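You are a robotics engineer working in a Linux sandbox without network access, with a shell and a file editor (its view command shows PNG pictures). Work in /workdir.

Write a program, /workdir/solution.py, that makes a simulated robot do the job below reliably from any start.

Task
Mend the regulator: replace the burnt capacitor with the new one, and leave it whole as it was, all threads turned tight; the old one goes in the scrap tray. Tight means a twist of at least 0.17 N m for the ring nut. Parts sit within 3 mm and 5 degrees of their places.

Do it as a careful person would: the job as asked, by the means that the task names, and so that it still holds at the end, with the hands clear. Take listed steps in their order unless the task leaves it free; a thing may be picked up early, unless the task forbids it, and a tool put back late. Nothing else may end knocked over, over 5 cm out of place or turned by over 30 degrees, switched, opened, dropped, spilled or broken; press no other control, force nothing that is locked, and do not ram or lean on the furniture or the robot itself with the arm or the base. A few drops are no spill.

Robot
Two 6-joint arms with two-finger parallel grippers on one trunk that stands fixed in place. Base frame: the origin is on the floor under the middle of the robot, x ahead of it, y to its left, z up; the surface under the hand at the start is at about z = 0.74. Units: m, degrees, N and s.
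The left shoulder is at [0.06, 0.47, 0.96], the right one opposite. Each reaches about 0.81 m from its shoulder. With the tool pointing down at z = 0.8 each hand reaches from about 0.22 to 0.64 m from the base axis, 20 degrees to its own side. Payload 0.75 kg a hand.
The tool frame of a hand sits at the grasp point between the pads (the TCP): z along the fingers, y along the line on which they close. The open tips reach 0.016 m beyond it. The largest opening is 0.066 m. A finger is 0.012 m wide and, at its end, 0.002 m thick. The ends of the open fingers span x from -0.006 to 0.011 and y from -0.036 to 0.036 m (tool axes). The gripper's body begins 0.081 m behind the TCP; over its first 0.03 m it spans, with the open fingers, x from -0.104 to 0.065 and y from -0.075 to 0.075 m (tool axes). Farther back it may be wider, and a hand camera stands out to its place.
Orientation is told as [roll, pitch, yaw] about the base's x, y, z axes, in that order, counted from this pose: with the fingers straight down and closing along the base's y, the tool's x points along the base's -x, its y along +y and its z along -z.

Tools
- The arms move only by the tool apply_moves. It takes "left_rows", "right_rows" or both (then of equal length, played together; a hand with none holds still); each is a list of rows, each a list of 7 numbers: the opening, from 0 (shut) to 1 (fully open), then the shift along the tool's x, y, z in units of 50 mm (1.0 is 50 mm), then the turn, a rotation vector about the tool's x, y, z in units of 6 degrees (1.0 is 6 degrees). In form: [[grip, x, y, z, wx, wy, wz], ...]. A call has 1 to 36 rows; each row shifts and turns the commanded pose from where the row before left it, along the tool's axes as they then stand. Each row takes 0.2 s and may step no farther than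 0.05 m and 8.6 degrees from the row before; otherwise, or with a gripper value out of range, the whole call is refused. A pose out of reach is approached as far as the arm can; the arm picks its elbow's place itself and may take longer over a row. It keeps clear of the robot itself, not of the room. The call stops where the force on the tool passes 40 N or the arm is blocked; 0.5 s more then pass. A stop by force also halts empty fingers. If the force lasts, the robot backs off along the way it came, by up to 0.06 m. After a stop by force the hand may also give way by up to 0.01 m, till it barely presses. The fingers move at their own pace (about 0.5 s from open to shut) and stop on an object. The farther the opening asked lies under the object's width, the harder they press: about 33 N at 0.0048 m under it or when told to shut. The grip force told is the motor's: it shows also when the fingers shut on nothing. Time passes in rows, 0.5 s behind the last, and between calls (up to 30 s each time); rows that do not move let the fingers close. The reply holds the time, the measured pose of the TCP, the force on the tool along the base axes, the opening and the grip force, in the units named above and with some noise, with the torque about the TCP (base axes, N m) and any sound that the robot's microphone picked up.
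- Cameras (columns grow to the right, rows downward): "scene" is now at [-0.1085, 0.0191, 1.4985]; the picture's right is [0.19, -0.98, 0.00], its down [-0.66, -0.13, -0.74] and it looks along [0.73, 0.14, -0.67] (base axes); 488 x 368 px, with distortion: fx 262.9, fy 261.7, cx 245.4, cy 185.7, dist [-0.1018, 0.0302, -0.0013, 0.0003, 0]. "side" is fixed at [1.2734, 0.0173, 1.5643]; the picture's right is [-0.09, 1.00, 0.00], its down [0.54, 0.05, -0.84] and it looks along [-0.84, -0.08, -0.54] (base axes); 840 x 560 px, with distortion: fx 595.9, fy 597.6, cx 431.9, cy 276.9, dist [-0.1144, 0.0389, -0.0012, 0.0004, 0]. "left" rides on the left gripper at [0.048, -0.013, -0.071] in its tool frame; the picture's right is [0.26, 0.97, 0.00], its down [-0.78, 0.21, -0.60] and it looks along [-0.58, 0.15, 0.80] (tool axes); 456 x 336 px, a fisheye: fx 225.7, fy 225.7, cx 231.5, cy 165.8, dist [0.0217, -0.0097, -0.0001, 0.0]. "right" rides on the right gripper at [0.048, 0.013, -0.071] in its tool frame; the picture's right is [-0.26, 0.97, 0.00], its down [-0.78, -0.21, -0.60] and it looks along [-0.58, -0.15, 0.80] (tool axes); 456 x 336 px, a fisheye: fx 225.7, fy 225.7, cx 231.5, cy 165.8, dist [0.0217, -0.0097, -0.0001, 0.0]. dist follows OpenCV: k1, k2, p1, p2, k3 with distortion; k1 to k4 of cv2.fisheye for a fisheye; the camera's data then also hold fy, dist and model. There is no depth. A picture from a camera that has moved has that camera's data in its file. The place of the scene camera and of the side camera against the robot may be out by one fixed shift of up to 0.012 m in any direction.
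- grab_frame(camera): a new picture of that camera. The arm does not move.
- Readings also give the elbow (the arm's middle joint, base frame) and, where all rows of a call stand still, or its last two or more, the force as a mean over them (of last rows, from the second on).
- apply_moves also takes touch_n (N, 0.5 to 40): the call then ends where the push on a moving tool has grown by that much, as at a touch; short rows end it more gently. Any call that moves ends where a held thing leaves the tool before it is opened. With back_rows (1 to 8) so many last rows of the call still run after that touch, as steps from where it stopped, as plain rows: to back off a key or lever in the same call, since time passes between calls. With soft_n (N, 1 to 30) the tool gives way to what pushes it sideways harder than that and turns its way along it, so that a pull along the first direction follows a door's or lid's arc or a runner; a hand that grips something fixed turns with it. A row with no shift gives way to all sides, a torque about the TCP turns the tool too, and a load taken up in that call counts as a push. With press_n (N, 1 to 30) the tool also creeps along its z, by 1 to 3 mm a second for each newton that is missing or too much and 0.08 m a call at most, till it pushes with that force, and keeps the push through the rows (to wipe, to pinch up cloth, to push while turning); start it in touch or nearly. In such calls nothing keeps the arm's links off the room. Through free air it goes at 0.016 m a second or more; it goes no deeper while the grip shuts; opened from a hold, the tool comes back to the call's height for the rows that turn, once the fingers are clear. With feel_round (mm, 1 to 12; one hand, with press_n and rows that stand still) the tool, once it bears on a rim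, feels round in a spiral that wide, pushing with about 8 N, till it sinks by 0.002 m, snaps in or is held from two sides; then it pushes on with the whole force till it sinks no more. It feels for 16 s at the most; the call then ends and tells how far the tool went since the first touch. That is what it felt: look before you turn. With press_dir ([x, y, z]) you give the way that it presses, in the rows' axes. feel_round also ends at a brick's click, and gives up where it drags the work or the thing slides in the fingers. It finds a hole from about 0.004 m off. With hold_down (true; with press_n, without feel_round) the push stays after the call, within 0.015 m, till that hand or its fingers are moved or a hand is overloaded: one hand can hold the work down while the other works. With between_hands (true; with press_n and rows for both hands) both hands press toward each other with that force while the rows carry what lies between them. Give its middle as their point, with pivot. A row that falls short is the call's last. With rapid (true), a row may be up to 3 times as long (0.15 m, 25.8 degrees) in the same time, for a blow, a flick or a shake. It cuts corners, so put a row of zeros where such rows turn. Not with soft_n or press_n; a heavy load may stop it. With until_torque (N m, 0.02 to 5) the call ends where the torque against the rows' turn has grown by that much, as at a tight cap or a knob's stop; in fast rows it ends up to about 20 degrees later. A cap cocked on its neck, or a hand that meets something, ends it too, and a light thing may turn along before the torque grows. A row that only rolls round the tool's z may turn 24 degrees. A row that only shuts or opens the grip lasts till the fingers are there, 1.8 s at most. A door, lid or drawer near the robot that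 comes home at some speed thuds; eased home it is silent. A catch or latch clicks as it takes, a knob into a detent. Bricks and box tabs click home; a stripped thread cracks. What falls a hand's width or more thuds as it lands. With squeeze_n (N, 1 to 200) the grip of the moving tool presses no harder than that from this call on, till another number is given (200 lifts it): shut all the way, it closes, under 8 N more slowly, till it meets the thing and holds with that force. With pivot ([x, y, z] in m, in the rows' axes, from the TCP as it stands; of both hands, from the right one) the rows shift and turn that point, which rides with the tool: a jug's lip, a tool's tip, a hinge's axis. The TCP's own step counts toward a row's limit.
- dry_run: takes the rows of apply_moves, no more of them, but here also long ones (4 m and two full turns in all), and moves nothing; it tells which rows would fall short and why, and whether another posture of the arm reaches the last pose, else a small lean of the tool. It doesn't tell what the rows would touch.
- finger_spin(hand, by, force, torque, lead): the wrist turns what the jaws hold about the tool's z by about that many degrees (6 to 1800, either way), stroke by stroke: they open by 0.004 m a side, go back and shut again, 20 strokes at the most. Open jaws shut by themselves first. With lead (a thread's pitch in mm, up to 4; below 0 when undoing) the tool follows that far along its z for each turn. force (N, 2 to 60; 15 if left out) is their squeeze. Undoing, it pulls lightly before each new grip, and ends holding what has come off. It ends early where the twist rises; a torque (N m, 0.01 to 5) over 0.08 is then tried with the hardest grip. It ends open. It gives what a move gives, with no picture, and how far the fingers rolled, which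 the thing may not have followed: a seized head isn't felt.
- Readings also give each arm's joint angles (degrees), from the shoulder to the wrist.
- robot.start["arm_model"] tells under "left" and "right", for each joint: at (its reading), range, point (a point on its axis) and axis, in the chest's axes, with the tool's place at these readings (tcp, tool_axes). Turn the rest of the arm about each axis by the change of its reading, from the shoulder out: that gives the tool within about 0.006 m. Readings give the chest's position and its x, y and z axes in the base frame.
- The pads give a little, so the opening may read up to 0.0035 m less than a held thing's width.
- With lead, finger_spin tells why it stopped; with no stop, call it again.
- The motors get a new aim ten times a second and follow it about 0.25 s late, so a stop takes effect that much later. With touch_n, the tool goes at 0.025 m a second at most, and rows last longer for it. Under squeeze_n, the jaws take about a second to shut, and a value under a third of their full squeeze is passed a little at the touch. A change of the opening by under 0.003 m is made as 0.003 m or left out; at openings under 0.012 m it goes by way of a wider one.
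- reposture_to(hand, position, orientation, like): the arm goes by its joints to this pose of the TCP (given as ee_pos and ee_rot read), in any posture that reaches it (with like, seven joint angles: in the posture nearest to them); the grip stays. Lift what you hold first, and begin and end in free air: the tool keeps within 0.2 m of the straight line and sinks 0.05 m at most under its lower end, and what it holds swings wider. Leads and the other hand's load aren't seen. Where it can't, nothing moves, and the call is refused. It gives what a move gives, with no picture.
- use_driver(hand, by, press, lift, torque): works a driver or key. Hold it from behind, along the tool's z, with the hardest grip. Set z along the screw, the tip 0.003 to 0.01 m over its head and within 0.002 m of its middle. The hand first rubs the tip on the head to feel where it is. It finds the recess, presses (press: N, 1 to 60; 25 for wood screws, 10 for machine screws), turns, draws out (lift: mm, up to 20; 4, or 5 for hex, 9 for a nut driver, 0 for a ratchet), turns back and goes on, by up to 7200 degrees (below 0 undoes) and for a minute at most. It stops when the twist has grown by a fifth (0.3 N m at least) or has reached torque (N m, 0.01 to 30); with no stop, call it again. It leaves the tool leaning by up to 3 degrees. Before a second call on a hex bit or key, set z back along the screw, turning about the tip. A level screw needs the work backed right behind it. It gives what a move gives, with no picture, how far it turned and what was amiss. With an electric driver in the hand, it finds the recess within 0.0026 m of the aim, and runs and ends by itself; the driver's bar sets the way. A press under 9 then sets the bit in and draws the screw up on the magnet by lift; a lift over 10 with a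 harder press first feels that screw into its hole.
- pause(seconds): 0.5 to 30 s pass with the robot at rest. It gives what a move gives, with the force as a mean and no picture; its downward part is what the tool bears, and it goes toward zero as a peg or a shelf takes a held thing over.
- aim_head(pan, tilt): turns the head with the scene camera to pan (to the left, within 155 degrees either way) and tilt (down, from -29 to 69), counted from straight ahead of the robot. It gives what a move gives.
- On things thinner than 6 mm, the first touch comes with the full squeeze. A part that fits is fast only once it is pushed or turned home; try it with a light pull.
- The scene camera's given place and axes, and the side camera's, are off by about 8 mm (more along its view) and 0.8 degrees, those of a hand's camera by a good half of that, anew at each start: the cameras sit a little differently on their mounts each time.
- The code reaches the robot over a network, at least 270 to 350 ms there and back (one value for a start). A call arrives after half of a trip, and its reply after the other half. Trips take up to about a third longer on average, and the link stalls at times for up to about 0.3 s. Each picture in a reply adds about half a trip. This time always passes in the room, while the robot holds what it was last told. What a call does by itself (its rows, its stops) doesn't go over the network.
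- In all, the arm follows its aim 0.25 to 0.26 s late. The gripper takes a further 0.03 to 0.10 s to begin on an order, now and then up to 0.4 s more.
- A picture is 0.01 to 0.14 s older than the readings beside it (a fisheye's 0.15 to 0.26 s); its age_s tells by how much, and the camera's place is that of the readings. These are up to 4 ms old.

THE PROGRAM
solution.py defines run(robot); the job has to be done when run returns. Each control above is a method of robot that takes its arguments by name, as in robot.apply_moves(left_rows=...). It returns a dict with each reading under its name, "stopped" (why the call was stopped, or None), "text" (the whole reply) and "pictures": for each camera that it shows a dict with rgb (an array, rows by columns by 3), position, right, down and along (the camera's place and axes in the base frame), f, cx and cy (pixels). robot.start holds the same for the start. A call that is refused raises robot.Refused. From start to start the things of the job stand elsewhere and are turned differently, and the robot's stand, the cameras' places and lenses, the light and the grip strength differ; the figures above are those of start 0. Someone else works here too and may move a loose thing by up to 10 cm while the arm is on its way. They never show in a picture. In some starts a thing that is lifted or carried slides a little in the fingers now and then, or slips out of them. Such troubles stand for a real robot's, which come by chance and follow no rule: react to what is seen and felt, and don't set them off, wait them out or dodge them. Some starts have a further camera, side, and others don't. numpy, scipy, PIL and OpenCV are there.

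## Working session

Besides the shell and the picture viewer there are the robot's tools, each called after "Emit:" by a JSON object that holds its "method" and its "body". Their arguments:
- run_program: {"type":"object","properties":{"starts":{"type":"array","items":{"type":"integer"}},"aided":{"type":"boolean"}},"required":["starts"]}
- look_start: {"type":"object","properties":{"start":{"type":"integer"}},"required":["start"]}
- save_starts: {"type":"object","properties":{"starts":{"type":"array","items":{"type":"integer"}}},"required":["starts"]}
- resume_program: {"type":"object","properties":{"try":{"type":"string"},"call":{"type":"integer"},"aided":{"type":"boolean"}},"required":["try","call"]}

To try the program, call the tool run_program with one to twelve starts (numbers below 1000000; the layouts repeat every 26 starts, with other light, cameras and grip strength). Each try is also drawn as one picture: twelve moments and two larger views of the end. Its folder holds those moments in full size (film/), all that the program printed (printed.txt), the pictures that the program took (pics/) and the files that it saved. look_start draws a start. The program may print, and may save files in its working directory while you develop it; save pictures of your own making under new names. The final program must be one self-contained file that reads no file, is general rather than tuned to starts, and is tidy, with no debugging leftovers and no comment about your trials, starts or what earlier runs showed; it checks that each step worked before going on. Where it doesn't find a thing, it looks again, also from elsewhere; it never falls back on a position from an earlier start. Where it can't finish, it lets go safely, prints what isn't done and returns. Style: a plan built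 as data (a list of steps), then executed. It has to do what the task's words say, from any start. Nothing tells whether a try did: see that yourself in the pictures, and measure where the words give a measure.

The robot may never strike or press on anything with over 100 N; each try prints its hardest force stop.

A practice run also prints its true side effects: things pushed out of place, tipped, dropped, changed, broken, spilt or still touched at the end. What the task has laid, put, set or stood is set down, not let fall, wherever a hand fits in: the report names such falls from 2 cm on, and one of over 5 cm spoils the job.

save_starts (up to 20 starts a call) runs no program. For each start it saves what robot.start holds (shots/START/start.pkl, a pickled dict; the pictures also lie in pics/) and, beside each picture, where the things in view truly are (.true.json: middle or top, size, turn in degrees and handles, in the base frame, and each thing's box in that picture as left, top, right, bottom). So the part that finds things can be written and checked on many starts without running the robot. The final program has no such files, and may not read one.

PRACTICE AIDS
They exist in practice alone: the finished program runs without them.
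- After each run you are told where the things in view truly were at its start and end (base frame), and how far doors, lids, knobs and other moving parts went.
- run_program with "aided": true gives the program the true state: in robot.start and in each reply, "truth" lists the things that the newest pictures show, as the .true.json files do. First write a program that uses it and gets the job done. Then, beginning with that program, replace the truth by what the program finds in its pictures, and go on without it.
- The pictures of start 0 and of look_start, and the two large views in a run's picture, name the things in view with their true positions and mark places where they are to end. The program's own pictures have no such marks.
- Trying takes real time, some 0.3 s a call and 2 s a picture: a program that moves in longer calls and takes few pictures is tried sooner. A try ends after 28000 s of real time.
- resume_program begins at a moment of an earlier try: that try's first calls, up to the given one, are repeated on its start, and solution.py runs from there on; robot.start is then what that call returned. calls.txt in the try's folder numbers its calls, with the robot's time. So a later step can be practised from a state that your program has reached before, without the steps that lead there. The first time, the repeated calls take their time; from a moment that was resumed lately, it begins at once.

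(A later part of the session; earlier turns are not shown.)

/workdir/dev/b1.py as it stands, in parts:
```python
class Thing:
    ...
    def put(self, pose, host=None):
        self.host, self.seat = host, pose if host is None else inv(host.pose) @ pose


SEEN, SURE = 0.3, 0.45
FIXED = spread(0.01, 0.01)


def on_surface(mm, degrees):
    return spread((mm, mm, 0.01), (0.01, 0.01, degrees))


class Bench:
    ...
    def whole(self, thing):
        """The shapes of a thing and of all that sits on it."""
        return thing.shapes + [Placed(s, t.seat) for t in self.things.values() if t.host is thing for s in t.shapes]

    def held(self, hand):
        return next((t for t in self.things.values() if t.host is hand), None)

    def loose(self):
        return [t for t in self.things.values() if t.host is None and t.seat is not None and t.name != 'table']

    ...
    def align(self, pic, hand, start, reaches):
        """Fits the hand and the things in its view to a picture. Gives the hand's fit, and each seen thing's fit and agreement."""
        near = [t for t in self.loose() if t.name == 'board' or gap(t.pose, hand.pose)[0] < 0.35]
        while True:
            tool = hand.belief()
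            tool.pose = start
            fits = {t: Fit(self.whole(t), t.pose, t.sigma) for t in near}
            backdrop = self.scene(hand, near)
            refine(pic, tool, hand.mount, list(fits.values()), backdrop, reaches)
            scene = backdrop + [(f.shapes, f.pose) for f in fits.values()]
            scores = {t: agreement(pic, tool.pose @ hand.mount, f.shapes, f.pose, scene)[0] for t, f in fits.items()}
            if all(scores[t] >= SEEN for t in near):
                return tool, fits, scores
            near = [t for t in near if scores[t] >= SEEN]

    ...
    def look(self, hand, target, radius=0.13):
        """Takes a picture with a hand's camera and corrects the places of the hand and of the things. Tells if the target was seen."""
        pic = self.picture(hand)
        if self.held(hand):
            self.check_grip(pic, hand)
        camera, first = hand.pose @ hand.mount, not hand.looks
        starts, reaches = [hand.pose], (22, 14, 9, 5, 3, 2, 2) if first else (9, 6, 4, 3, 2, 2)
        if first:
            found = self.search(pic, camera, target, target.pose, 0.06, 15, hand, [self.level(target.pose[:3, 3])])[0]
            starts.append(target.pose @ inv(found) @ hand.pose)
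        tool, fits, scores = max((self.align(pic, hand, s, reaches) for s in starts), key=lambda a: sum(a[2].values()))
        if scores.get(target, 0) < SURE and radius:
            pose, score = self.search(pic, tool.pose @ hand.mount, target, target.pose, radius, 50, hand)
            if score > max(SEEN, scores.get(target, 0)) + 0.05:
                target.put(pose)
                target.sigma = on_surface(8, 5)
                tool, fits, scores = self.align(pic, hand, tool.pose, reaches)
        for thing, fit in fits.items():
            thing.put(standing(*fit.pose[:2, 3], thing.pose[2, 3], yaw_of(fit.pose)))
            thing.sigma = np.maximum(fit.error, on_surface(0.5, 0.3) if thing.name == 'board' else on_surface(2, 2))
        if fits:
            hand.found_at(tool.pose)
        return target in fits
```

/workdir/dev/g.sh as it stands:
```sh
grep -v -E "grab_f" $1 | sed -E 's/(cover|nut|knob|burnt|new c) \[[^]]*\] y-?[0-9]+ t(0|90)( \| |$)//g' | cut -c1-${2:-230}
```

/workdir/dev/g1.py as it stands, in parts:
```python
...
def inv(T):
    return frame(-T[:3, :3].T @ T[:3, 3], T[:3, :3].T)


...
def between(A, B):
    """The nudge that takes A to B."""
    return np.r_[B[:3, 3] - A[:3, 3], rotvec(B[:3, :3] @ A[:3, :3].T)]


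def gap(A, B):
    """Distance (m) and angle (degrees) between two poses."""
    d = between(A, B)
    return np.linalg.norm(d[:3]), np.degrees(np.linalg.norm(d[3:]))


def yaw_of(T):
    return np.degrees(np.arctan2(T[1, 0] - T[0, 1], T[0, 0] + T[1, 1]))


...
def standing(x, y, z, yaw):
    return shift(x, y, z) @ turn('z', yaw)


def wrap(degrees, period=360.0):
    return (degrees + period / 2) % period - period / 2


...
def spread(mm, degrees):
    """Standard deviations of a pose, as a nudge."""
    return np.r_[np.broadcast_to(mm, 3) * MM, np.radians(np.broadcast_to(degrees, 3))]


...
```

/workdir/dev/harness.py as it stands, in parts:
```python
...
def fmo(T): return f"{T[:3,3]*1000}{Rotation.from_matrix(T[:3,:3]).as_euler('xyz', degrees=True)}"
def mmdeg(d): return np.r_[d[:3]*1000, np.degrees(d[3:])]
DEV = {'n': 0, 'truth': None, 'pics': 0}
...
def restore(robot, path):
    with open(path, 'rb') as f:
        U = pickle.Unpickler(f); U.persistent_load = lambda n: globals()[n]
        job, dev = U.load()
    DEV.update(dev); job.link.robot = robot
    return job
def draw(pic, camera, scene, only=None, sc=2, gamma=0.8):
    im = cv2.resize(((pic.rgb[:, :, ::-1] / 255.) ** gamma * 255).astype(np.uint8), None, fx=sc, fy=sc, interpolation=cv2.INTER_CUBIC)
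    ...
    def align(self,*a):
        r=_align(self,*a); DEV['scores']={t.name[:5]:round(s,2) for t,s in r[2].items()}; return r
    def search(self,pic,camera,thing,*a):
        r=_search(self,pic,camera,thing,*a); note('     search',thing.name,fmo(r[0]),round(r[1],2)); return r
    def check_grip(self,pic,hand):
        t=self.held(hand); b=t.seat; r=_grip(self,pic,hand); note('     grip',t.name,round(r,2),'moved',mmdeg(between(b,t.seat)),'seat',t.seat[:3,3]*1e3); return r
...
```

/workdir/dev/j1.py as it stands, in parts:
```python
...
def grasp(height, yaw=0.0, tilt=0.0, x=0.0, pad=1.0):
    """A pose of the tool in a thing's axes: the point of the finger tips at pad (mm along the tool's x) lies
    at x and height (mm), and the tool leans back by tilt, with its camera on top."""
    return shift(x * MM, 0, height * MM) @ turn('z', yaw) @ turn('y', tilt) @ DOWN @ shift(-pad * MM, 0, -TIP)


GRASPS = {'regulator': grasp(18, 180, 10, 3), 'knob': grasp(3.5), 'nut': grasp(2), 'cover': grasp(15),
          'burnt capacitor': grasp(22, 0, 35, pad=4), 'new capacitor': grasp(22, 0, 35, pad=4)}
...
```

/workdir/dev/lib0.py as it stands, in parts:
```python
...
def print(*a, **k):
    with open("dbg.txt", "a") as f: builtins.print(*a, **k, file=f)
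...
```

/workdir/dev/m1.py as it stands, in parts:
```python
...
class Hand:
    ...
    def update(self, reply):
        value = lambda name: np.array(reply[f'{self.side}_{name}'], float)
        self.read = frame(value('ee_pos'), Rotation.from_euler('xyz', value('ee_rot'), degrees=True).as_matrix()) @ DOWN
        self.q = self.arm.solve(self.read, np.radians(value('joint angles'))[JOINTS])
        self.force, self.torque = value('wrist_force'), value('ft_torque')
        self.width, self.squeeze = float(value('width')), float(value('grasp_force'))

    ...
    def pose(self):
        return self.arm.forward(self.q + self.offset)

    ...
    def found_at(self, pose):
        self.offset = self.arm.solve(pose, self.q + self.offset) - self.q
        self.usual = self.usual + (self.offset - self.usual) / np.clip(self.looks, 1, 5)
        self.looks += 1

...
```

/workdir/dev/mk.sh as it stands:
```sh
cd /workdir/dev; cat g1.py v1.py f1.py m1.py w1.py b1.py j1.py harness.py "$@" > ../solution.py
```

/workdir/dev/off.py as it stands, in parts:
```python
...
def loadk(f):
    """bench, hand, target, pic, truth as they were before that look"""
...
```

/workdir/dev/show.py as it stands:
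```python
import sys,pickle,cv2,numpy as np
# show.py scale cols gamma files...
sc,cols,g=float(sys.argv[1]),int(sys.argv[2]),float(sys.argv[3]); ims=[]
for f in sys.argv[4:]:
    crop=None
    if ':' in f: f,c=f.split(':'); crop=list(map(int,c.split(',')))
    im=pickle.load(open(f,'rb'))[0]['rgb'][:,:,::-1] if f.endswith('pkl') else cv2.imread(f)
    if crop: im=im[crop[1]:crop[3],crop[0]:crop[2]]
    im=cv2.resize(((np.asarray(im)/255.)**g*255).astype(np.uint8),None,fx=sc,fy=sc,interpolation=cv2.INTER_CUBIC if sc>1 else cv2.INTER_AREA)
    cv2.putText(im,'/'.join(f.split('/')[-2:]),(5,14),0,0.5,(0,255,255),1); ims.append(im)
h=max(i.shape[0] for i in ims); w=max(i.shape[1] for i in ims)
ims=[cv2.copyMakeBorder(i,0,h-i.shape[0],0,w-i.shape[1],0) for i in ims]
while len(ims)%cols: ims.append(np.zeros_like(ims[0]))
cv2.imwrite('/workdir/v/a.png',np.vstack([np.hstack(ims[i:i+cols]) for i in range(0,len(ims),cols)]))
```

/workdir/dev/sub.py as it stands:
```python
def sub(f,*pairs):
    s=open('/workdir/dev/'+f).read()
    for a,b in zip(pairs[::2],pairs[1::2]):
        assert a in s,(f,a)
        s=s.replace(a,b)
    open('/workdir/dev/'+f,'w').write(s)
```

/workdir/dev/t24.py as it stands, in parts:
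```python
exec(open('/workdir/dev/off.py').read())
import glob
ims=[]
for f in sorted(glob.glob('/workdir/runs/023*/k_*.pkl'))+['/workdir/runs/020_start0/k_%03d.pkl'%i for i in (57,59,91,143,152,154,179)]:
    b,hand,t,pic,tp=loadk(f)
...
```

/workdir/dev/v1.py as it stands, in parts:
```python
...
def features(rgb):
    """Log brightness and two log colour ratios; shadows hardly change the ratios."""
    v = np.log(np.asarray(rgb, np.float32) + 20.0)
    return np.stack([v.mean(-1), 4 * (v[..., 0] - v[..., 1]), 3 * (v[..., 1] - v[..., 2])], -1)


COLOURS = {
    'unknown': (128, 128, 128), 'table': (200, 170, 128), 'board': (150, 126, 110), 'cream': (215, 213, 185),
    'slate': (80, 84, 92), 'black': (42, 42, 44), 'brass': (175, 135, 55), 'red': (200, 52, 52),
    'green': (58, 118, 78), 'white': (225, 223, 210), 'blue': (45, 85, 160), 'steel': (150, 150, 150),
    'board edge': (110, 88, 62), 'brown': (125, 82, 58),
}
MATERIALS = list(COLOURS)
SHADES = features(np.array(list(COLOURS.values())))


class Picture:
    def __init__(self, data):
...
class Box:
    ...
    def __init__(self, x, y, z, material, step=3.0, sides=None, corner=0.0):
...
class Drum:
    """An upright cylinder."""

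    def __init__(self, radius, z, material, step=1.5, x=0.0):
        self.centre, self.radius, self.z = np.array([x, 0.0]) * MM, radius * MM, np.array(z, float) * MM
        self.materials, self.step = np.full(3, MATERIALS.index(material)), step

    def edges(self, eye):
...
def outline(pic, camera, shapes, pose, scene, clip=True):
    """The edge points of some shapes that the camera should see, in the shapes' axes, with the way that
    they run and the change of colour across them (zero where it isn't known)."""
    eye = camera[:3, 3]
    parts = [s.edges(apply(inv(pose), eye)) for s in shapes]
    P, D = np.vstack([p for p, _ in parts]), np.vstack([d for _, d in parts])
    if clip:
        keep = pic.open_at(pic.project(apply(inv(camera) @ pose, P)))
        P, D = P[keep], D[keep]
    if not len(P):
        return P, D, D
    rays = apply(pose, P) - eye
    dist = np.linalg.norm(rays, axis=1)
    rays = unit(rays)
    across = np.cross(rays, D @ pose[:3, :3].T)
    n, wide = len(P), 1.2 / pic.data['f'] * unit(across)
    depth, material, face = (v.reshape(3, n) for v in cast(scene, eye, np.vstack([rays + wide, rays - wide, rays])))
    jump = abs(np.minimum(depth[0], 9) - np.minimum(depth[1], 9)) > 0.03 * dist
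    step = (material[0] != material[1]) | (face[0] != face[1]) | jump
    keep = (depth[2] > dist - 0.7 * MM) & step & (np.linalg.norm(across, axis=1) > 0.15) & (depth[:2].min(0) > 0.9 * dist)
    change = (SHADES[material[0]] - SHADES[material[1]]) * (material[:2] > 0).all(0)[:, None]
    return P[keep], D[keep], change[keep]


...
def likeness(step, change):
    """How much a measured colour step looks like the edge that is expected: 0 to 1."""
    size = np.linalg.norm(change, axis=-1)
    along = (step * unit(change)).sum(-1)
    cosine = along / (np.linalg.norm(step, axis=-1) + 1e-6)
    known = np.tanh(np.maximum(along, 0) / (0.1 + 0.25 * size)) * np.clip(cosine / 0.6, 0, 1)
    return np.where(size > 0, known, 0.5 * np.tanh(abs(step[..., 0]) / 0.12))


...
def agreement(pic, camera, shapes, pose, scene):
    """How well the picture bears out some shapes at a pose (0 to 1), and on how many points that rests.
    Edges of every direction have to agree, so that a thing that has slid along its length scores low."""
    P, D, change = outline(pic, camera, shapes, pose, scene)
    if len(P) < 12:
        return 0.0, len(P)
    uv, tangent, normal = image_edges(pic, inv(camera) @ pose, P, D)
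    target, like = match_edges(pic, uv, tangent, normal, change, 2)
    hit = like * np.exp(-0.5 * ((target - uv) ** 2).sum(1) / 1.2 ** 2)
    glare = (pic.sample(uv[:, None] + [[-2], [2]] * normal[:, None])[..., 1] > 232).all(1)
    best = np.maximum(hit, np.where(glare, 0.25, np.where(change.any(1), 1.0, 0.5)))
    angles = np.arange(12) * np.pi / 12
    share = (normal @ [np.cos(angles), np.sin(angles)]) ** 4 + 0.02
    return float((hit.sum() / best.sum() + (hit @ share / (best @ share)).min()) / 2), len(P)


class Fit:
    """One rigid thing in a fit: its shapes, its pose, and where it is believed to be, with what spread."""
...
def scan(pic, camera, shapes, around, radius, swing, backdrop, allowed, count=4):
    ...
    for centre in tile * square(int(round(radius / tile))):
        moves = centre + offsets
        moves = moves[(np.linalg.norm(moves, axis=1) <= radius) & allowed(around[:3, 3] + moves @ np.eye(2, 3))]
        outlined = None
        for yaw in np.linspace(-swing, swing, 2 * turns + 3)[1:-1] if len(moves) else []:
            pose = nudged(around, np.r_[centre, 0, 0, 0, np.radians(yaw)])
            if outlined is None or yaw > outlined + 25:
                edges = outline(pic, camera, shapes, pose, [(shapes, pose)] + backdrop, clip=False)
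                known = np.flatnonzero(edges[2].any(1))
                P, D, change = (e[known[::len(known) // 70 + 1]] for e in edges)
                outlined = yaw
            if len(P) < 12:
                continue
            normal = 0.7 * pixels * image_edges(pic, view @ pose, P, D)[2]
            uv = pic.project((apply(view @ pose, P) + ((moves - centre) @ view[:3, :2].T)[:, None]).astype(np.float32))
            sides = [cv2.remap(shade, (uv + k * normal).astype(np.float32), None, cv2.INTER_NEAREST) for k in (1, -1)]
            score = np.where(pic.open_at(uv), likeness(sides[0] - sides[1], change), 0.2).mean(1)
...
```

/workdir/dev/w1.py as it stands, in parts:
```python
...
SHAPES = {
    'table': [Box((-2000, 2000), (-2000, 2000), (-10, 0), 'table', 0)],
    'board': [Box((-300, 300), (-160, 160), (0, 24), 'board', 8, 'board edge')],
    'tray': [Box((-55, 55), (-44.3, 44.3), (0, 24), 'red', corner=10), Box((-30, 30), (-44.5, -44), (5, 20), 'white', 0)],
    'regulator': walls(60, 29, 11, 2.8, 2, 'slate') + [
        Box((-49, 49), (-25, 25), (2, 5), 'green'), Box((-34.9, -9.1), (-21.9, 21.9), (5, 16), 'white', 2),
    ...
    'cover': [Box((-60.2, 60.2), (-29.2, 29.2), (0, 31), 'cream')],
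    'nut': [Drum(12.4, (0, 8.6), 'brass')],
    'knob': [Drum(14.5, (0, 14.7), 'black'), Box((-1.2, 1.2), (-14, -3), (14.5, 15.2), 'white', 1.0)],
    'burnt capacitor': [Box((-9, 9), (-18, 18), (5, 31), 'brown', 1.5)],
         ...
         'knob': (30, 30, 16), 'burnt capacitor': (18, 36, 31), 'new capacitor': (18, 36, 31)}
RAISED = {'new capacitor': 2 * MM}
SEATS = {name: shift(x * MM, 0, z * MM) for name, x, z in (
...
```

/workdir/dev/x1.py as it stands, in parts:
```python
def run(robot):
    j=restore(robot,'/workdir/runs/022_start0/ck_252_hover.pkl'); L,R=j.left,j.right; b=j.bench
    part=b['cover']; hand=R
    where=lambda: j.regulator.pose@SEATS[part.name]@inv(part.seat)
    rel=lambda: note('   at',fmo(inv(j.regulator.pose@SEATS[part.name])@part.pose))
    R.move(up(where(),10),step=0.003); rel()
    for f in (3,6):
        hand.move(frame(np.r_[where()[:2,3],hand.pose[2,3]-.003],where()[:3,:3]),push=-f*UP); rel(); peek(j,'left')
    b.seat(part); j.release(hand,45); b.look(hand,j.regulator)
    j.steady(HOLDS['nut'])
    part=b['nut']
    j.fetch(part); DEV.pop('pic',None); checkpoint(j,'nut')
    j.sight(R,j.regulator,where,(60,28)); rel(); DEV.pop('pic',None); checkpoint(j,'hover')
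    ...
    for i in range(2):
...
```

View /workdir/v/a.png

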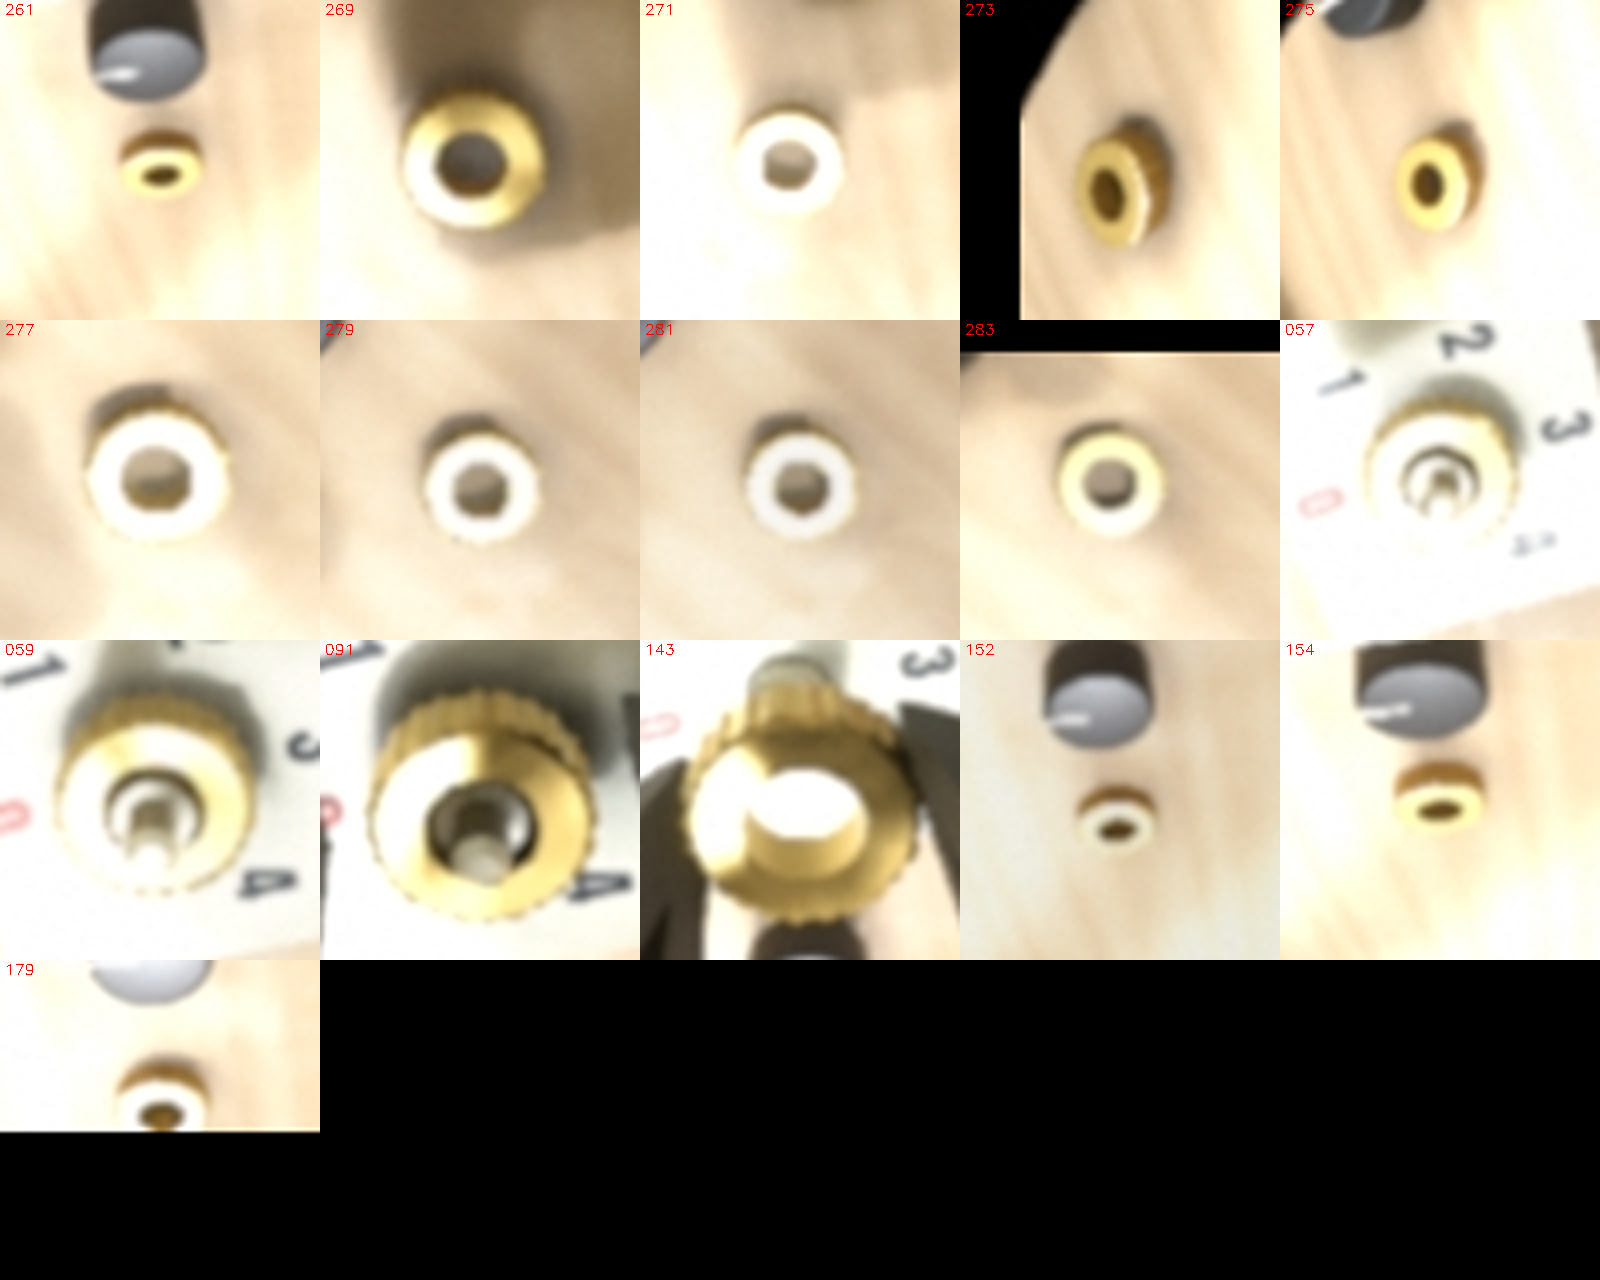

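```bash
cd /workdir; python - <<'EOF'
import sys; sys.path.insert(0,'dev')
from sub import sub
sub('g1.py',"""    'board edge': (110, 88, 62), 'brown': (125, 82, 58),
}
MATERIALS = list(COLOURS)
SHADES = features(np.array(list(COLOURS.values())))
""","""    'board edge': (110, 88, 62), 'brown': (125, 82, 58), 'polished brass': (215, 185, 90), 'gloss': (42, 42, 44),
    'hole': (105, 88, 62),
}
GLARE = {'polished brass': (235, 232, 220), 'gloss': (130, 130, 140)}
MATERIALS = list(COLOURS)
SHADES = features([(colour, GLARE.get(name, colour)) for name, colour in COLOURS.items()])
""") if 'MATERIALS' in open('dev/g1.py').read() else None
sub('v1.py',"""    def __init__(self, radius, z, material, step=1.5, x=0.0):""","""    def __init__(self, radius, z, material, step=1.5, x=0.0, sides=None):""",
"""        self.materials, self.step = np.full(3, MATERIALS.index(material)), step
""","""        self.materials, self.step = np.array([MATERIALS.index(m) for m in (sides or material, sides or material, material)]), step
""",
"""they run and the change of colour across them (zero where it isn't known).""","""they run and the change of colour across them, without and with glare (zero where it isn't known).""",
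"""        return P, D, D
""","""        return P, D, np.zeros((0, 2, 3))
""",
"(material[:2] > 0).all(0)[:, None]","(material[:2] > 0).all(0)[:, None, None]",
"""    size = np.linalg.norm(change, axis=-1)
    along""","""    step, size = step[..., None, :], np.linalg.norm(change, axis=-1)
    along""",
"0.5 * np.tanh(abs(step[..., 0]) / 0.12))","0.5 * np.tanh(abs(step[..., 0]) / 0.12)).max(-1)",
"np.where(change.any(1), 1.0, 0.5)","np.where(change[:, 0].any(1), 1.0, 0.5)",
"edges[2].any(1)","edges[2][:, 0].any(1)")
sub('w1.py',"'nut': [Drum(12.4, (0, 8.6), 'brass')],","'nut': [Drum(12.4, (0, 8.6), 'polished brass', sides='brass'), Drum(6.1, (8.6, 8.7), 'hole', 1.0)],",
"Drum(14.5, (0, 14.7), 'black')","Drum(14.5, (0, 14.7), 'gloss', sides='black')")
EOF
grep -n "GLARE" dev/*.py
cat > dev/t25.py <<'EOF'
exec(open('/workdir/dev/off.py').read())
import glob
ims=[]
for f in sorted(glob.glob('/workdir/runs/023*/k_*.pkl'))+['/workdir/runs/020_start0/k_%03d.pkl'%i for i in (34,36,45,57,59,91,143,152,154,179)]:
    b,hand,t,pic,tp=loadk(f)
    if hand.side!='right': continue
    nut=b['nut']
    if '023' in f: nut.put(standing(.2935,-.1975,.74,-90))
    t0=time.time()
    if b.held(hand): 
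        s=b.held(hand).seat; r=b.check_grip(pic,hand); print('  grip',r,mmdeg(between(s,b.held(hand).seat)))
    tool,fits,scores=b.align(pic,hand,hand.pose,(9,6,4,3,2,2))
    print(f[-7:-4],{t.name[:5]:round(s,2) for t,s in scores.items()},{t.name:mmdeg(between(tp[t.name],f_.pose))[[0,1,5]] for t,f_ in fits.items() if t.name in tp and t.name in('nut','knob')})
    if '023' in f:
        p,s=b.search(pic,tool.pose@hand.mount,nut,nut.pose,0.2,50,hand); print('    search',fmo(p),round(s,2),round(time.time()-t0,1))
EOF
python dev/t25.py
```

```text
Traceback (most recent call last):
  File "/workdir/dev/t25.py", line 1, in <module>
    exec(open('/workdir/dev/off.py').read())
    ~~~~^^^^^^^^^^^^^^^^^^^^^^^^^^^^^^^^^^^^
  File "<string>", line 2, in <module>
  File "<string>", line 669, in <module>
  File "<string>", line 202, in __init__
ValueError: 'polished brass' is not in list
```

```bash
cd /workdir; python - <<'EOF'
import sys; sys.path.insert(0,'dev')
from sub import sub
sub('v1.py',"""    'board edge': (110, 88, 62), 'brown': (125, 82, 58),
}
MATERIALS = list(COLOURS)
SHADES = features(np.array(list(COLOURS.values())))
""","""    'board edge': (110, 88, 62), 'brown': (125, 82, 58), 'polished brass': (215, 185, 90), 'gloss': (42, 42, 44),
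    'hole': (105, 88, 62),
}
GLARE = {'polished brass': (235, 232, 220), 'gloss': (130, 130, 140)}
MATERIALS = list(COLOURS)
SHADES = features([(colour, GLARE.get(name, colour)) for name, colour in COLOURS.items()])
""")
EOF
python dev/t25.py
```

```text
261 {'board': 0.89, 'tray': 0.51, 'regul': 0.68, 'nut': 0.79, 'knob': 0.66} {'nut': array([ 4.6, -2. ,  9. ]), 'knob': array([ 5.2, -1.4,  4. ])}
    search [ 292.7 -203.9  740. ][   0.     0.  -123.3] 0.81 0.8
269 {'nut': 0.71, 'knob': 0.83} {'nut': array([ 4., -2.,  9.]), 'knob': array([ 4.8, -0.2,  2.5])}
    search [ 292.8 -199.3  740. ][   0.     0.  -109.9] 0.75 2.0
271 {'nut': 0.79, 'knob': 0.74} {'nut': array([ 3.9, -1.9,  9. ]), 'knob': array([ 4.4, -0. ,  2.1])}
    search [ 292.3 -199.8  740. ][   0.     0.  -125.8] 0.84 1.1
273 {'nut': 0.73} {'nut': array([ 2.5, -3.5,  9. ])}
    search [ 292.1 -199.6  740. ][   0.    0. -115.] 0.74 0.9
275 {'nut': 0.74, 'knob': 0.82} {'nut': array([ 3.2, -1.9,  9. ]), 'knob': array([ 3.8, -0.7,  2.4])}
    search [ 292.7 -197.9  740. ][  0.    0.  -56.7] 0.74 0.7
277 {'regul': 0.81, 'nut': 0.75, 'knob': 0.65} {'nut': array([ 4. , -2.7,  9.4]), 'knob': array([ 4.5, -1. ,  0.6])}
    search [ 291.6 -199.8  740. ][  0.    0.  -70.6] 0.82 2.1
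279 {'regul': 0.8, 'nut': 0.7, 'knob': 0.79} {'nut': array([ 3.9, -2.4,  8.6]), 'knob': array([ 4.9, -1.3, -0.2])}
    search [ 291. -200.  740.][  0.    0.  -93.3] 0.81 1.2
281 {'regul': 0.8, 'nut': 0.65, 'knob': 0.78} {'nut': array([ 3.9, -2.3,  8.8]), 'knob': array([ 5. , -1.3, -0.6])}
    search [ 291.2 -200.1  740. ][   0.     0.  -131.7] 0.78 1.1
283 {'nut': 0.71, 'knob': 0.78} {'nut': array([ 3.9, -1.6,  9. ]), 'knob': array([ 4.9, -0.4, -0.7])}
    search [ 292.6 -197.8  740. ][  0.    0.  -52.4] 0.75 1.0
034 {'tray': 0.35, 'regul': 0.43} {}
036 {'board': 0.72, 'tray': 0.46, 'regul': 0.55} {}
  grip 0.5661800860975894 [ 0.2 -0.1 -1.5 -0.   1.5 -7.5]
045 {'board': 0.78, 'tray': 0.46, 'regul': 0.57} {}
057 {'board': 0.68, 'tray': 0.48, 'regul': 0.8, 'knob': 0.45} {'knob': array([ 3.6, -2.3,  3. ])}
059 {'board': 0.76, 'tray': 0.46, 'regul': 0.71, 'knob': 0.58} {'knob': array([ 3.9, -2.7,  3.6])}
091 {'board': 0.8, 'tray': 0.49, 'regul': 0.66, 'knob': 0.58} {'knob': array([ 3.6, -2.9,  3.6])}
  grip 0.37905771312773995 [-0.4 -0.  -0.3 -0.  -1.3  0. ]
143 {'board': 0.75, 'tray': 0.5, 'regul': 0.59, 'knob': 0.55} {'knob': array([ 3.1, -4.7,  4.1])}
152 {'board': 0.91, 'tray': 0.41, 'regul': 0.6, 'nut': 0.69, 'knob': 0.62} {'nut': array([ 2.7, -4.4,  9.1]), 'knob': array([ 4.2, -2.9,  4.1])}
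154 {'board': 0.78, 'regul': 0.54, 'nut': 0.83, 'knob': 0.61} {'nut': array([ 3.3, -4. ,  9.1]), 'knob': array([ 4.5, -2.2,  4. ])}
179 {'board': 0.55, 'tray': 0.69, 'regul': 0.55, 'nut': 0.76, 'knob': 0.39} {'nut': array([ 3.5, -2.9,  9.1]), 'knob': array([ 4.5, -2.8,  4.2])}
```

```bash
cd /workdir; python - <<'EOF'
import sys; sys.path.insert(0,'dev')
from sub import sub
sub('w1.py',"RAISED =","SYMMETRY = {'nut': 0.01, 'new capacitor': 180, 'burnt capacitor': 180}\nRAISED =")
sub('b1.py',"""        self.host, self.seat = host, pose if host is None else inv(host.pose) @ pose
""","""        self.host, self.seat = host, pose if host is None else inv(host.pose) @ pose

    def stand(self, pose, z):
        \"\"\"Notes that it stands upright at a height. Of the turns that look alike, the one that points right is taken.\"\"\"
        self.put(standing(*pose[:2, 3], z, wrap(yaw_of(pose) + 90, SYMMETRY.get(self.name, 360)) - 90))
""",
"""        near = [t for t in self.loose() if t.name == 'board' or gap(t.pose, hand.pose)[0] < 0.35]
""","""        carried = [self.held(h) for h in self.link.hands if h is not hand and self.held(h)]
        near = [t for t in self.loose() + carried if t.name == 'board' or gap(t.pose, hand.pose)[0] < 0.35]
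""",
"Fit(self.whole(t), t.pose, t.sigma) for t in near}","Fit(self.whole(t), t.pose, spread(4, 1) if t.host else t.sigma) for t in near}",
"""                target.put(pose)
""","""                target.stand(pose, pose[2, 3])
""",
"""            thing.put(standing(*fit.pose[:2, 3], thing.pose[2, 3], yaw_of(fit.pose)))
            thing.sigma = np.maximum(fit.error, on_surface(0.5, 0.3) if thing.name == 'board' else on_surface(2, 2))
""","""            if thing.host:
                thing.host.found_at(fit.pose @ inv(thing.seat))
            else:
                thing.stand(fit.pose, thing.pose[2, 3])
                thing.sigma = np.maximum(fit.error, on_surface(0.5, 0.3) if thing.name == 'board' else on_surface(2, 2))
""")
sub('harness.py',"    DEV.update(dev); job.link.robot = robot\n","    DEV.update(dev); job.link.robot = robot\n    for n,t in job.bench.things.items(): t.shapes=SHAPES[n]\n")
sub('j1.py',"'knob': grasp(3.5),","'knob': grasp(3.5, 0, 15, pad=2),")
EOF
sh dev/mk.sh x1.py
```

```text
(no output)
```

Emit:
{"method": "resume_program", "body": {"try": "022_start0", "call": 252, "aided": true}}

```text
start 0: the program ran to its end; ended at 572 s after 58 calls; force stops 0; side effects: regulator base was pushed out of place; regulator cover is still touched; ring nut is still touched; picture: runs/024_start0/film.png
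truly, at the start (base frame, m): regulator cover middle [0.442, 0.215, 0.79], turned -90.0 degrees; new capacitor middle [0.427, 0.075, 0.781], turned -90.0 degrees; ring nut middle [0.442, 0.185, 0.81], turned -90.0 degrees; speed knob middle [0.442, 0.185, 0.825], turned -90.0 degrees; scrap tray top [0.442, -0.02, 0.768], turned -90.0 degrees; scrap tray middle [0.442, -0.02, 0.776], turned -90.0 degrees; regulator base middle [0.442, 0.215, 0.795], turned -90.0 degrees; brown job board middle [0.527, 0.215, 0.755], turned -90.0 degrees
truly, at the end (base frame, m): regulator cover middle [0.325, -0.023, 0.767], turned -76.0 degrees; new capacitor middle [0.319, -0.002, 0.761], turned -76.0 degrees; ring nut middle [0.332, -0.053, 0.795], turned -114.0 degrees; speed knob middle [0.295, -0.139, 0.748], turned -94.0 degrees; burnt capacitor middle [0.434, -0.031, 0.777], turned -119.0 degrees; scrap tray top [0.442, -0.02, 0.768], turned -90.0 degrees; regulator base middle [0.325, -0.024, 0.771], turned -76.0 degrees; scrap tray middle [0.442, -0.02, 0.776], turned -90.0 degrees; brown job board middle [0.527, 0.215, 0.755], turned -90.0 degrees
```

```bash
cd /workdir; sh dev/g.sh runs/024*/dbg.txt 260 | tail -n +18; cd runs/024*; ls pics | tail -20; python ../../dev/show.py 0.7 3 1 $(ls l_*.jpg | tail -4) 
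```

```text
#265 apply_ t=508.4 L4 [315.   31.9 808. ][ 0.  48.  91.2] F[ 1.5 -0.5  4. ] T[-19  15 -32] w0.0 g26   
#266 apply_ t=510.2 L5 [310.7  33.1 795.7][ 0.3 47.3 91.1] F[-1.5  3.1  4.9] T[ 21 -14   6] w0.0 g26   
#267 apply_ t=511.8 L4 [311.7  31.3 797.5][-0.7 48.1 90.2] F[-1.5  0.6  0.9] T[ 29 -22  14] w0.0 g26   
#268 apply_ t=513.4 L4 [311.8  31.9 797.7][ 0.4 47.9 90.8] F[-1.8  1.3 -5. ] T[ 22 -14  26] w0.0 g26   
#269 apply_ t=516.3 L10 [312.5  31.4 793.5][ 1.  48.3 91.8] F[-0.3 -0.3 16.3] T[-17  -6   9] w0.0 g26   
#270 apply_ t=519.3 R11 [ 292.3 -196.7  820.5][  0.    0.3 -90.3] F[0.7 1.6 4.5] T[-26  20  -5] w66.0 g0   
     T: cover seat[0 1 0] y0 t0 | new c seat[ 0  0 -1] y0 t0 | regul [307 -22 740] y-89 t0
     look right nut True {'nut': 0.74, 'knob': 0.83} off [ 7.1 -6.7  3.6 -0.5  1.9 -3.2] rel [0.9 1.6 2.9 0.1 0.2 0.4] err [ 3.8 -2.8  9. ]
#272 apply_ t=521.8 R5 [ 292.8 -199.9  782.9][ -0.1   0.2 -90. ] F[1.  1.6 5.2] T[-22  27  -6] w66.0 g0   
     T: cover seat[0 1 0] y0 t0 | new c seat[ 0  0 -1] y0 t0 | regul [307 -22 740] y-89 t0
     look right nut True {'nut': 0.77, 'knob': 0.75} off [ 6.5 -6.4  2.  -0.5  1.7 -3.2] rel [-0.1 -1.3 -1.   0.   0.1  0.2] err [ 4.  -2.7  9. ]
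#274 apply_ t=524.4 R6 [ 296.6 -200.   760.9][  0.    0.1 -89.6] F[-4.7 -5.6  4.5] T[-32  16   8] w43.0 g0   
#275 apply_ t=526.0 R4 [ 294.4 -199.2  758.4][  0.4  -0.1 -90.3] F[ 2.6  2.3 11.2] T[-20  56  -7] w43.0 g0   
#276 apply_ t=527.6 R4 [ 294.2 -198.   758.3][  0.2   0.2 -90.3] F[3.5 4.8 1.6] T[-27  23  13] w43.0 g0   
#277 apply_ t=529.2 R4 [ 293.3 -198.5  758.3][  0.    0.1 -90. ] F[ 3.3  4.6 -5.7] T[ 21 -25   9] w43.0 g0   
#278 apply_ t=530.9 R4 [ 292.1 -199.5  758.5][  0.    0.2 -89.9] F[ 4.8  6.5 -3.4] T[-14  12   3] w43.0 g0   
#279 apply_ t=532.6 R1 [ 290.4 -201.4  758.2][ -0.2  -0.1 -89.8] F[ 2.4  4.1 -0.2] T[-25  31  -8] w23.7 g33   
#280 apply_ t=535.1 R8 [ 292.1 -199.6  780.4][  0.1   0.4 -90. ] F[-0.5  0.6 -8.9] T[ 25 -20   9] w23.7 g33   
== checkpoint 280 nut
#281 apply_ t=538.1 R11 [314.1 -58.9 857. ][ -0.3  -0.4 -88.9] F[ -7.2 -11.    1.3] T[ 30 -14  -1] w23.7 g33   
     T: cover seat[0 1 0] y0 t0 | new c seat[ 0  0 -1] y0 t0 | nut seat[ 2 -1 56] y-11 t1 | regul [307 -22 740] y-89 t0
     grip nut 0.42 moved [-2.2 -0.  -0.7  0.   0.1 -0. ] seat [ 0.5 -0.  17.5]
     look right regulator True {'board': 0.77, 'tray': 0.43, 'regul': 0.48, 'knob': 0.63} off [ 9.1 -9.8  0.1 -0.5  1.6 -3.5] rel [ 1.7 -0.2 -3.   0.4 -0.  -1. ] err [ 6.8 -2.2 -0.3]
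#283 apply_ t=540.5 R4 [313.4 -53.1 828.3][  0.1  -0.3 -89.1] F[-4.2 -7.8  2.9] T[-33  11   0] w23.7 g33   
     T: cover seat[0 1 0] y0 t0 | new c seat[ 0  0 -1] y0 t0 | nut seat[-5 -1 30] y-10 t0 | regul [307 -22 740] y-89 t0
     grip nut 0.41 moved [ 0.2 -0.  -0.2  0.  -0.6  0. ] seat [ 0.7 -0.  17.3]
     look right regulator True {'board': 0.83, 'tray': 0.41, 'regul': 0.73, 'knob': 0.6} off [ 9.  -9.3  0.  -0.7  1.8 -3.4] rel [-0.4 -0.4  0.  -0.2 -0.2  0.2] err [ 6.9 -2.2 -0.3]
   at [-2.1 -1.3 29.1][-0.  -0.9  0.2]
== checkpoint 284 hover
#285 apply_ t=542.8 R4 [312.8 -54.1 823.3][ -0.2   0.3 -88.9] F[ 7.7 13.8 -5.2] T[-37   7   2] w23.7 g33   
#286 apply_ t=544.5 R4 [314.9 -55.4 823.6][ -0.2   0.4 -88.9] F[ 6.2 10.6 -5.6] T[-11  -7   2] w23.7 g33   
   at [ 0.4  0.5 24.3][-0.  -0.   0.1]
#287 apply_ t=546.7 R7 [314.5 -56.5 811.9][ -0.3   0.6 -89.3] F[0.  0.6 5.6] T[-27  22  -1] w23.7 g34   
#288 apply_ t=548.4 R4 [315.6 -54.3 814. ][ -0.3   0.5 -89. ] F[-0.1 -1.   3.3] T[-26  27  -5] w23.7 g33   
#289 apply_ t=550.0 R4 [315.6 -54.3 814.1][ -0.3   0.5 -89.1] F[ 6.8  9.5 -3.8] T[-3 12 -1] w23.7 g32   
#290 apply_ t=551.7 R4 [314.4 -54.5 814.7][  0.1   0.5 -89.3] F[ 8.  13.8 -4.9] T[-25  27  -8] w23.7 g33   
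#291 apply_ t=553.3 R4 [312.6 -56.7 812.7][ -0.1   0.2 -88.9] F[-1.7 -4.8  0.2] T[ 28 -19   0] w23.7 g33   
#292 apply_ t=554.9 R4 [314.4 -57.1 810.2][ -0.3   0.2 -89.2] F[ -6.1 -10.2   2.1] T[-13  -3  10] w23.7 g33   
   at [ 2.1 -0.  10.9][-0.2 -0.2 -0.1]
     T: cover seat[0 1 0] y0 t0 | new c seat[ 0  0 -1] y0 t0 | nut seat[-1  0 12] y-10 t0 | regul [307 -22 740] y-89 t0
     T: cover seat[0 1 0] y0 t0 | new c seat[ 0  0 -1] y0 t0 | nut seat[-1  0 12] y-10 t0 | regul [307 -22 740] y-89 t0
#295 apply_ t=558.2 R7 [315.3 -55.6 807. ][ -0.4   0.3 -89.1] F[0.9 3.  9.7] T[-46   1   5] w23.5 g33   
   at [0.6 0.8 7.7][-0.2 -0.1  0. ]
     T: cover seat[0 0 0] y1 t0 | new c seat[ 0 -1 -1] y0 t0 | nut seat[0 0 9] y-11 t0 | regul [308 -20 740] y-89 t0
== checkpoint 296 on
#297 apply_ t=560.7 R6 [311.6 -54.1 805.9][0.3 0.6 0.6] F[-0.3 -0.5 10. ] T[ 40  -7 -10] w14.0 g33   
   at [-0.2 -3.6  6.6][ 0.4  0.2 89.6]
     T: cover seat[0 1 0] y0 t0 | new c seat[ 0  1 -1] y0 t0 | nut seat[0 0 9] y-15 t0 | regul [314 -19 740] y-82 t0
#299 apply_ t=562.5 R6 [310.2 -53.2 805.8][0.3 0.5 4.5] F[1.8 3.7 1.9] T[-14  10  -2] w0.0 g23  STOP stopped in row 1 (right hand): the held thing left the tool; the commanded pose is now the measured  ['stopped in row 1 (right hand): the held thing left the t
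   at [-1.  -5.   6.5][ 0.4  0.1 93.5]
     T: cover seat[-1  1  0] y0 t0 | new c seat[ 0  0 -1] y0 t0 | nut seat[-1  0  9] y-38 t0 | regul [316 -19 740] y-81 t0
#301 apply_ t=564.7 R4 [309.  -52.2 805.8][ -0.2   0.4 -54.7] F[3.5 5.1 0.1] T[-30  10   7] w0.0 g23   
   at [-2.7 -5.8  6.5][-0.1 -0.  34.3]
     T: cover seat[0 0 0] y0 t0 | new c seat[ 0 -1 -1] y0 t0 | nut seat[ 0 -1  9] y-37 t0 | regul [317 -19 740] y-81 t0
#303 apply_ t=566.8 R4 [309.8 -52.8 806. ][  -0.5    0.  -115.1] F[ 0.9  0.  -0.6] T[ 2 -5  7] w0.0 g23   
   at [-2.2 -4.3  6.7][ -0.3  -0.4 -26. ]
     T: cover seat[0 0 0] y0 t0 | new c seat[ 1 -1 -1] y0 t0 | nut seat[ 0 -1  9] y-37 t0 | regul [317 -19 740] y-81 t0
#305 apply_ t=568.5 R4 [309.5 -52.9 806.1][  -1.3   -0.1 -118.1] F[-1.8 -1.5  1.2] T[-12  10   4] w0.0 g23   ['right hand out of reach, approached as far as the arm can: row 1 (row 1: joint 6 at its end (1 is at the shoulder); short by 0.002 m and 12.0 degrees
   at [-2.2 -4.8  6.9][ -1.2  -0.5 -29.1]
     T: cover seat[0 0 0] y0 t0 | new c seat[ 1 -1 -1] y0 t0 | nut seat[0 0 9] y-37 t0 | regul [317 -19 740] y-81 t0
#307 apply_ t=570.0 R1 [309.6 -52.9 806.1][  -1.3   -0.1 -118.2] F[ 1.9  4.2 -1.1] T[-1  7 -4] w0.0 g23   
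#308 apply_ t=571.2 R1 [302.9 -48.8 806.3][  -1.5    0.  -117.5] F[-1.7  2.8 -1.1] T[ 0 -9  7] w35.7 g0   
     T: cover seat[-1  0  0] y0 t0 | new c seat[-1  0  0] y0 t0 | nut seat[0 0 9] y-38 t0 | regul [325 -24 740] y-76 t0
     T: cover seat[-1  0  0] y0 t0 | new c seat[-1  0  0] y0 t0 | nut seat[0 0 9] y-38 t0 | regul [325 -24 740] y-76 t0
341_left.json
341_left.png
342_right.json
342_right.png
344_left.json
344_left.png
346_left.json
346_left.png
348_left.json
348_left.png
350_left.json
350_left.png
352_left.json
352_left.png
354_left.json
354_left.png
358_left.json
358_left.png
359_right.json
359_right.png
```

View /workdir/v/a.png

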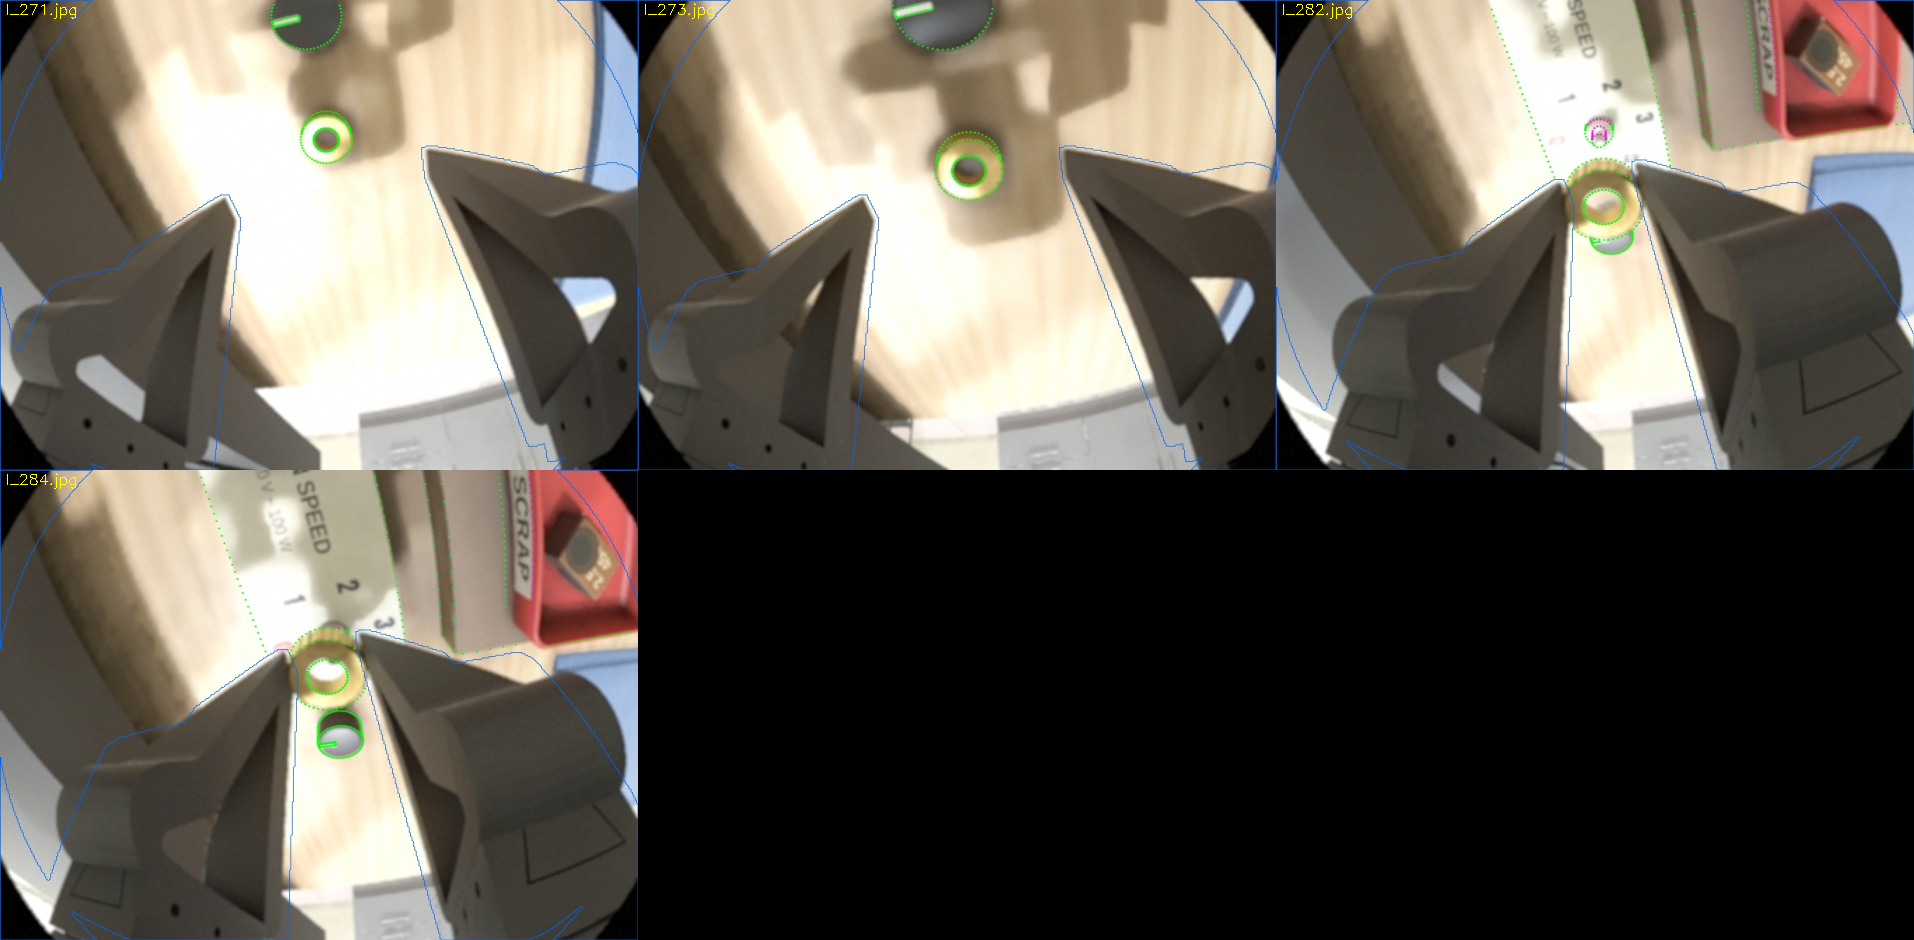

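```bash
cd /workdir/runs/024*; python ../../dev/show.py 2 2 1 pics/341_left.png:100,0,400,200 pics/342_right.png:100,0,400,200 pics/344_left.png:100,0,400,200 pics/346_left.png:100,0,400,200; cp ../../v/a.png ../../v/b.png; python ../../dev/show.py 2 2 1.3 l_282.jpg:260,60,620,400 l_284.jpg:260,60,620,400
```

```text
(no output)
```

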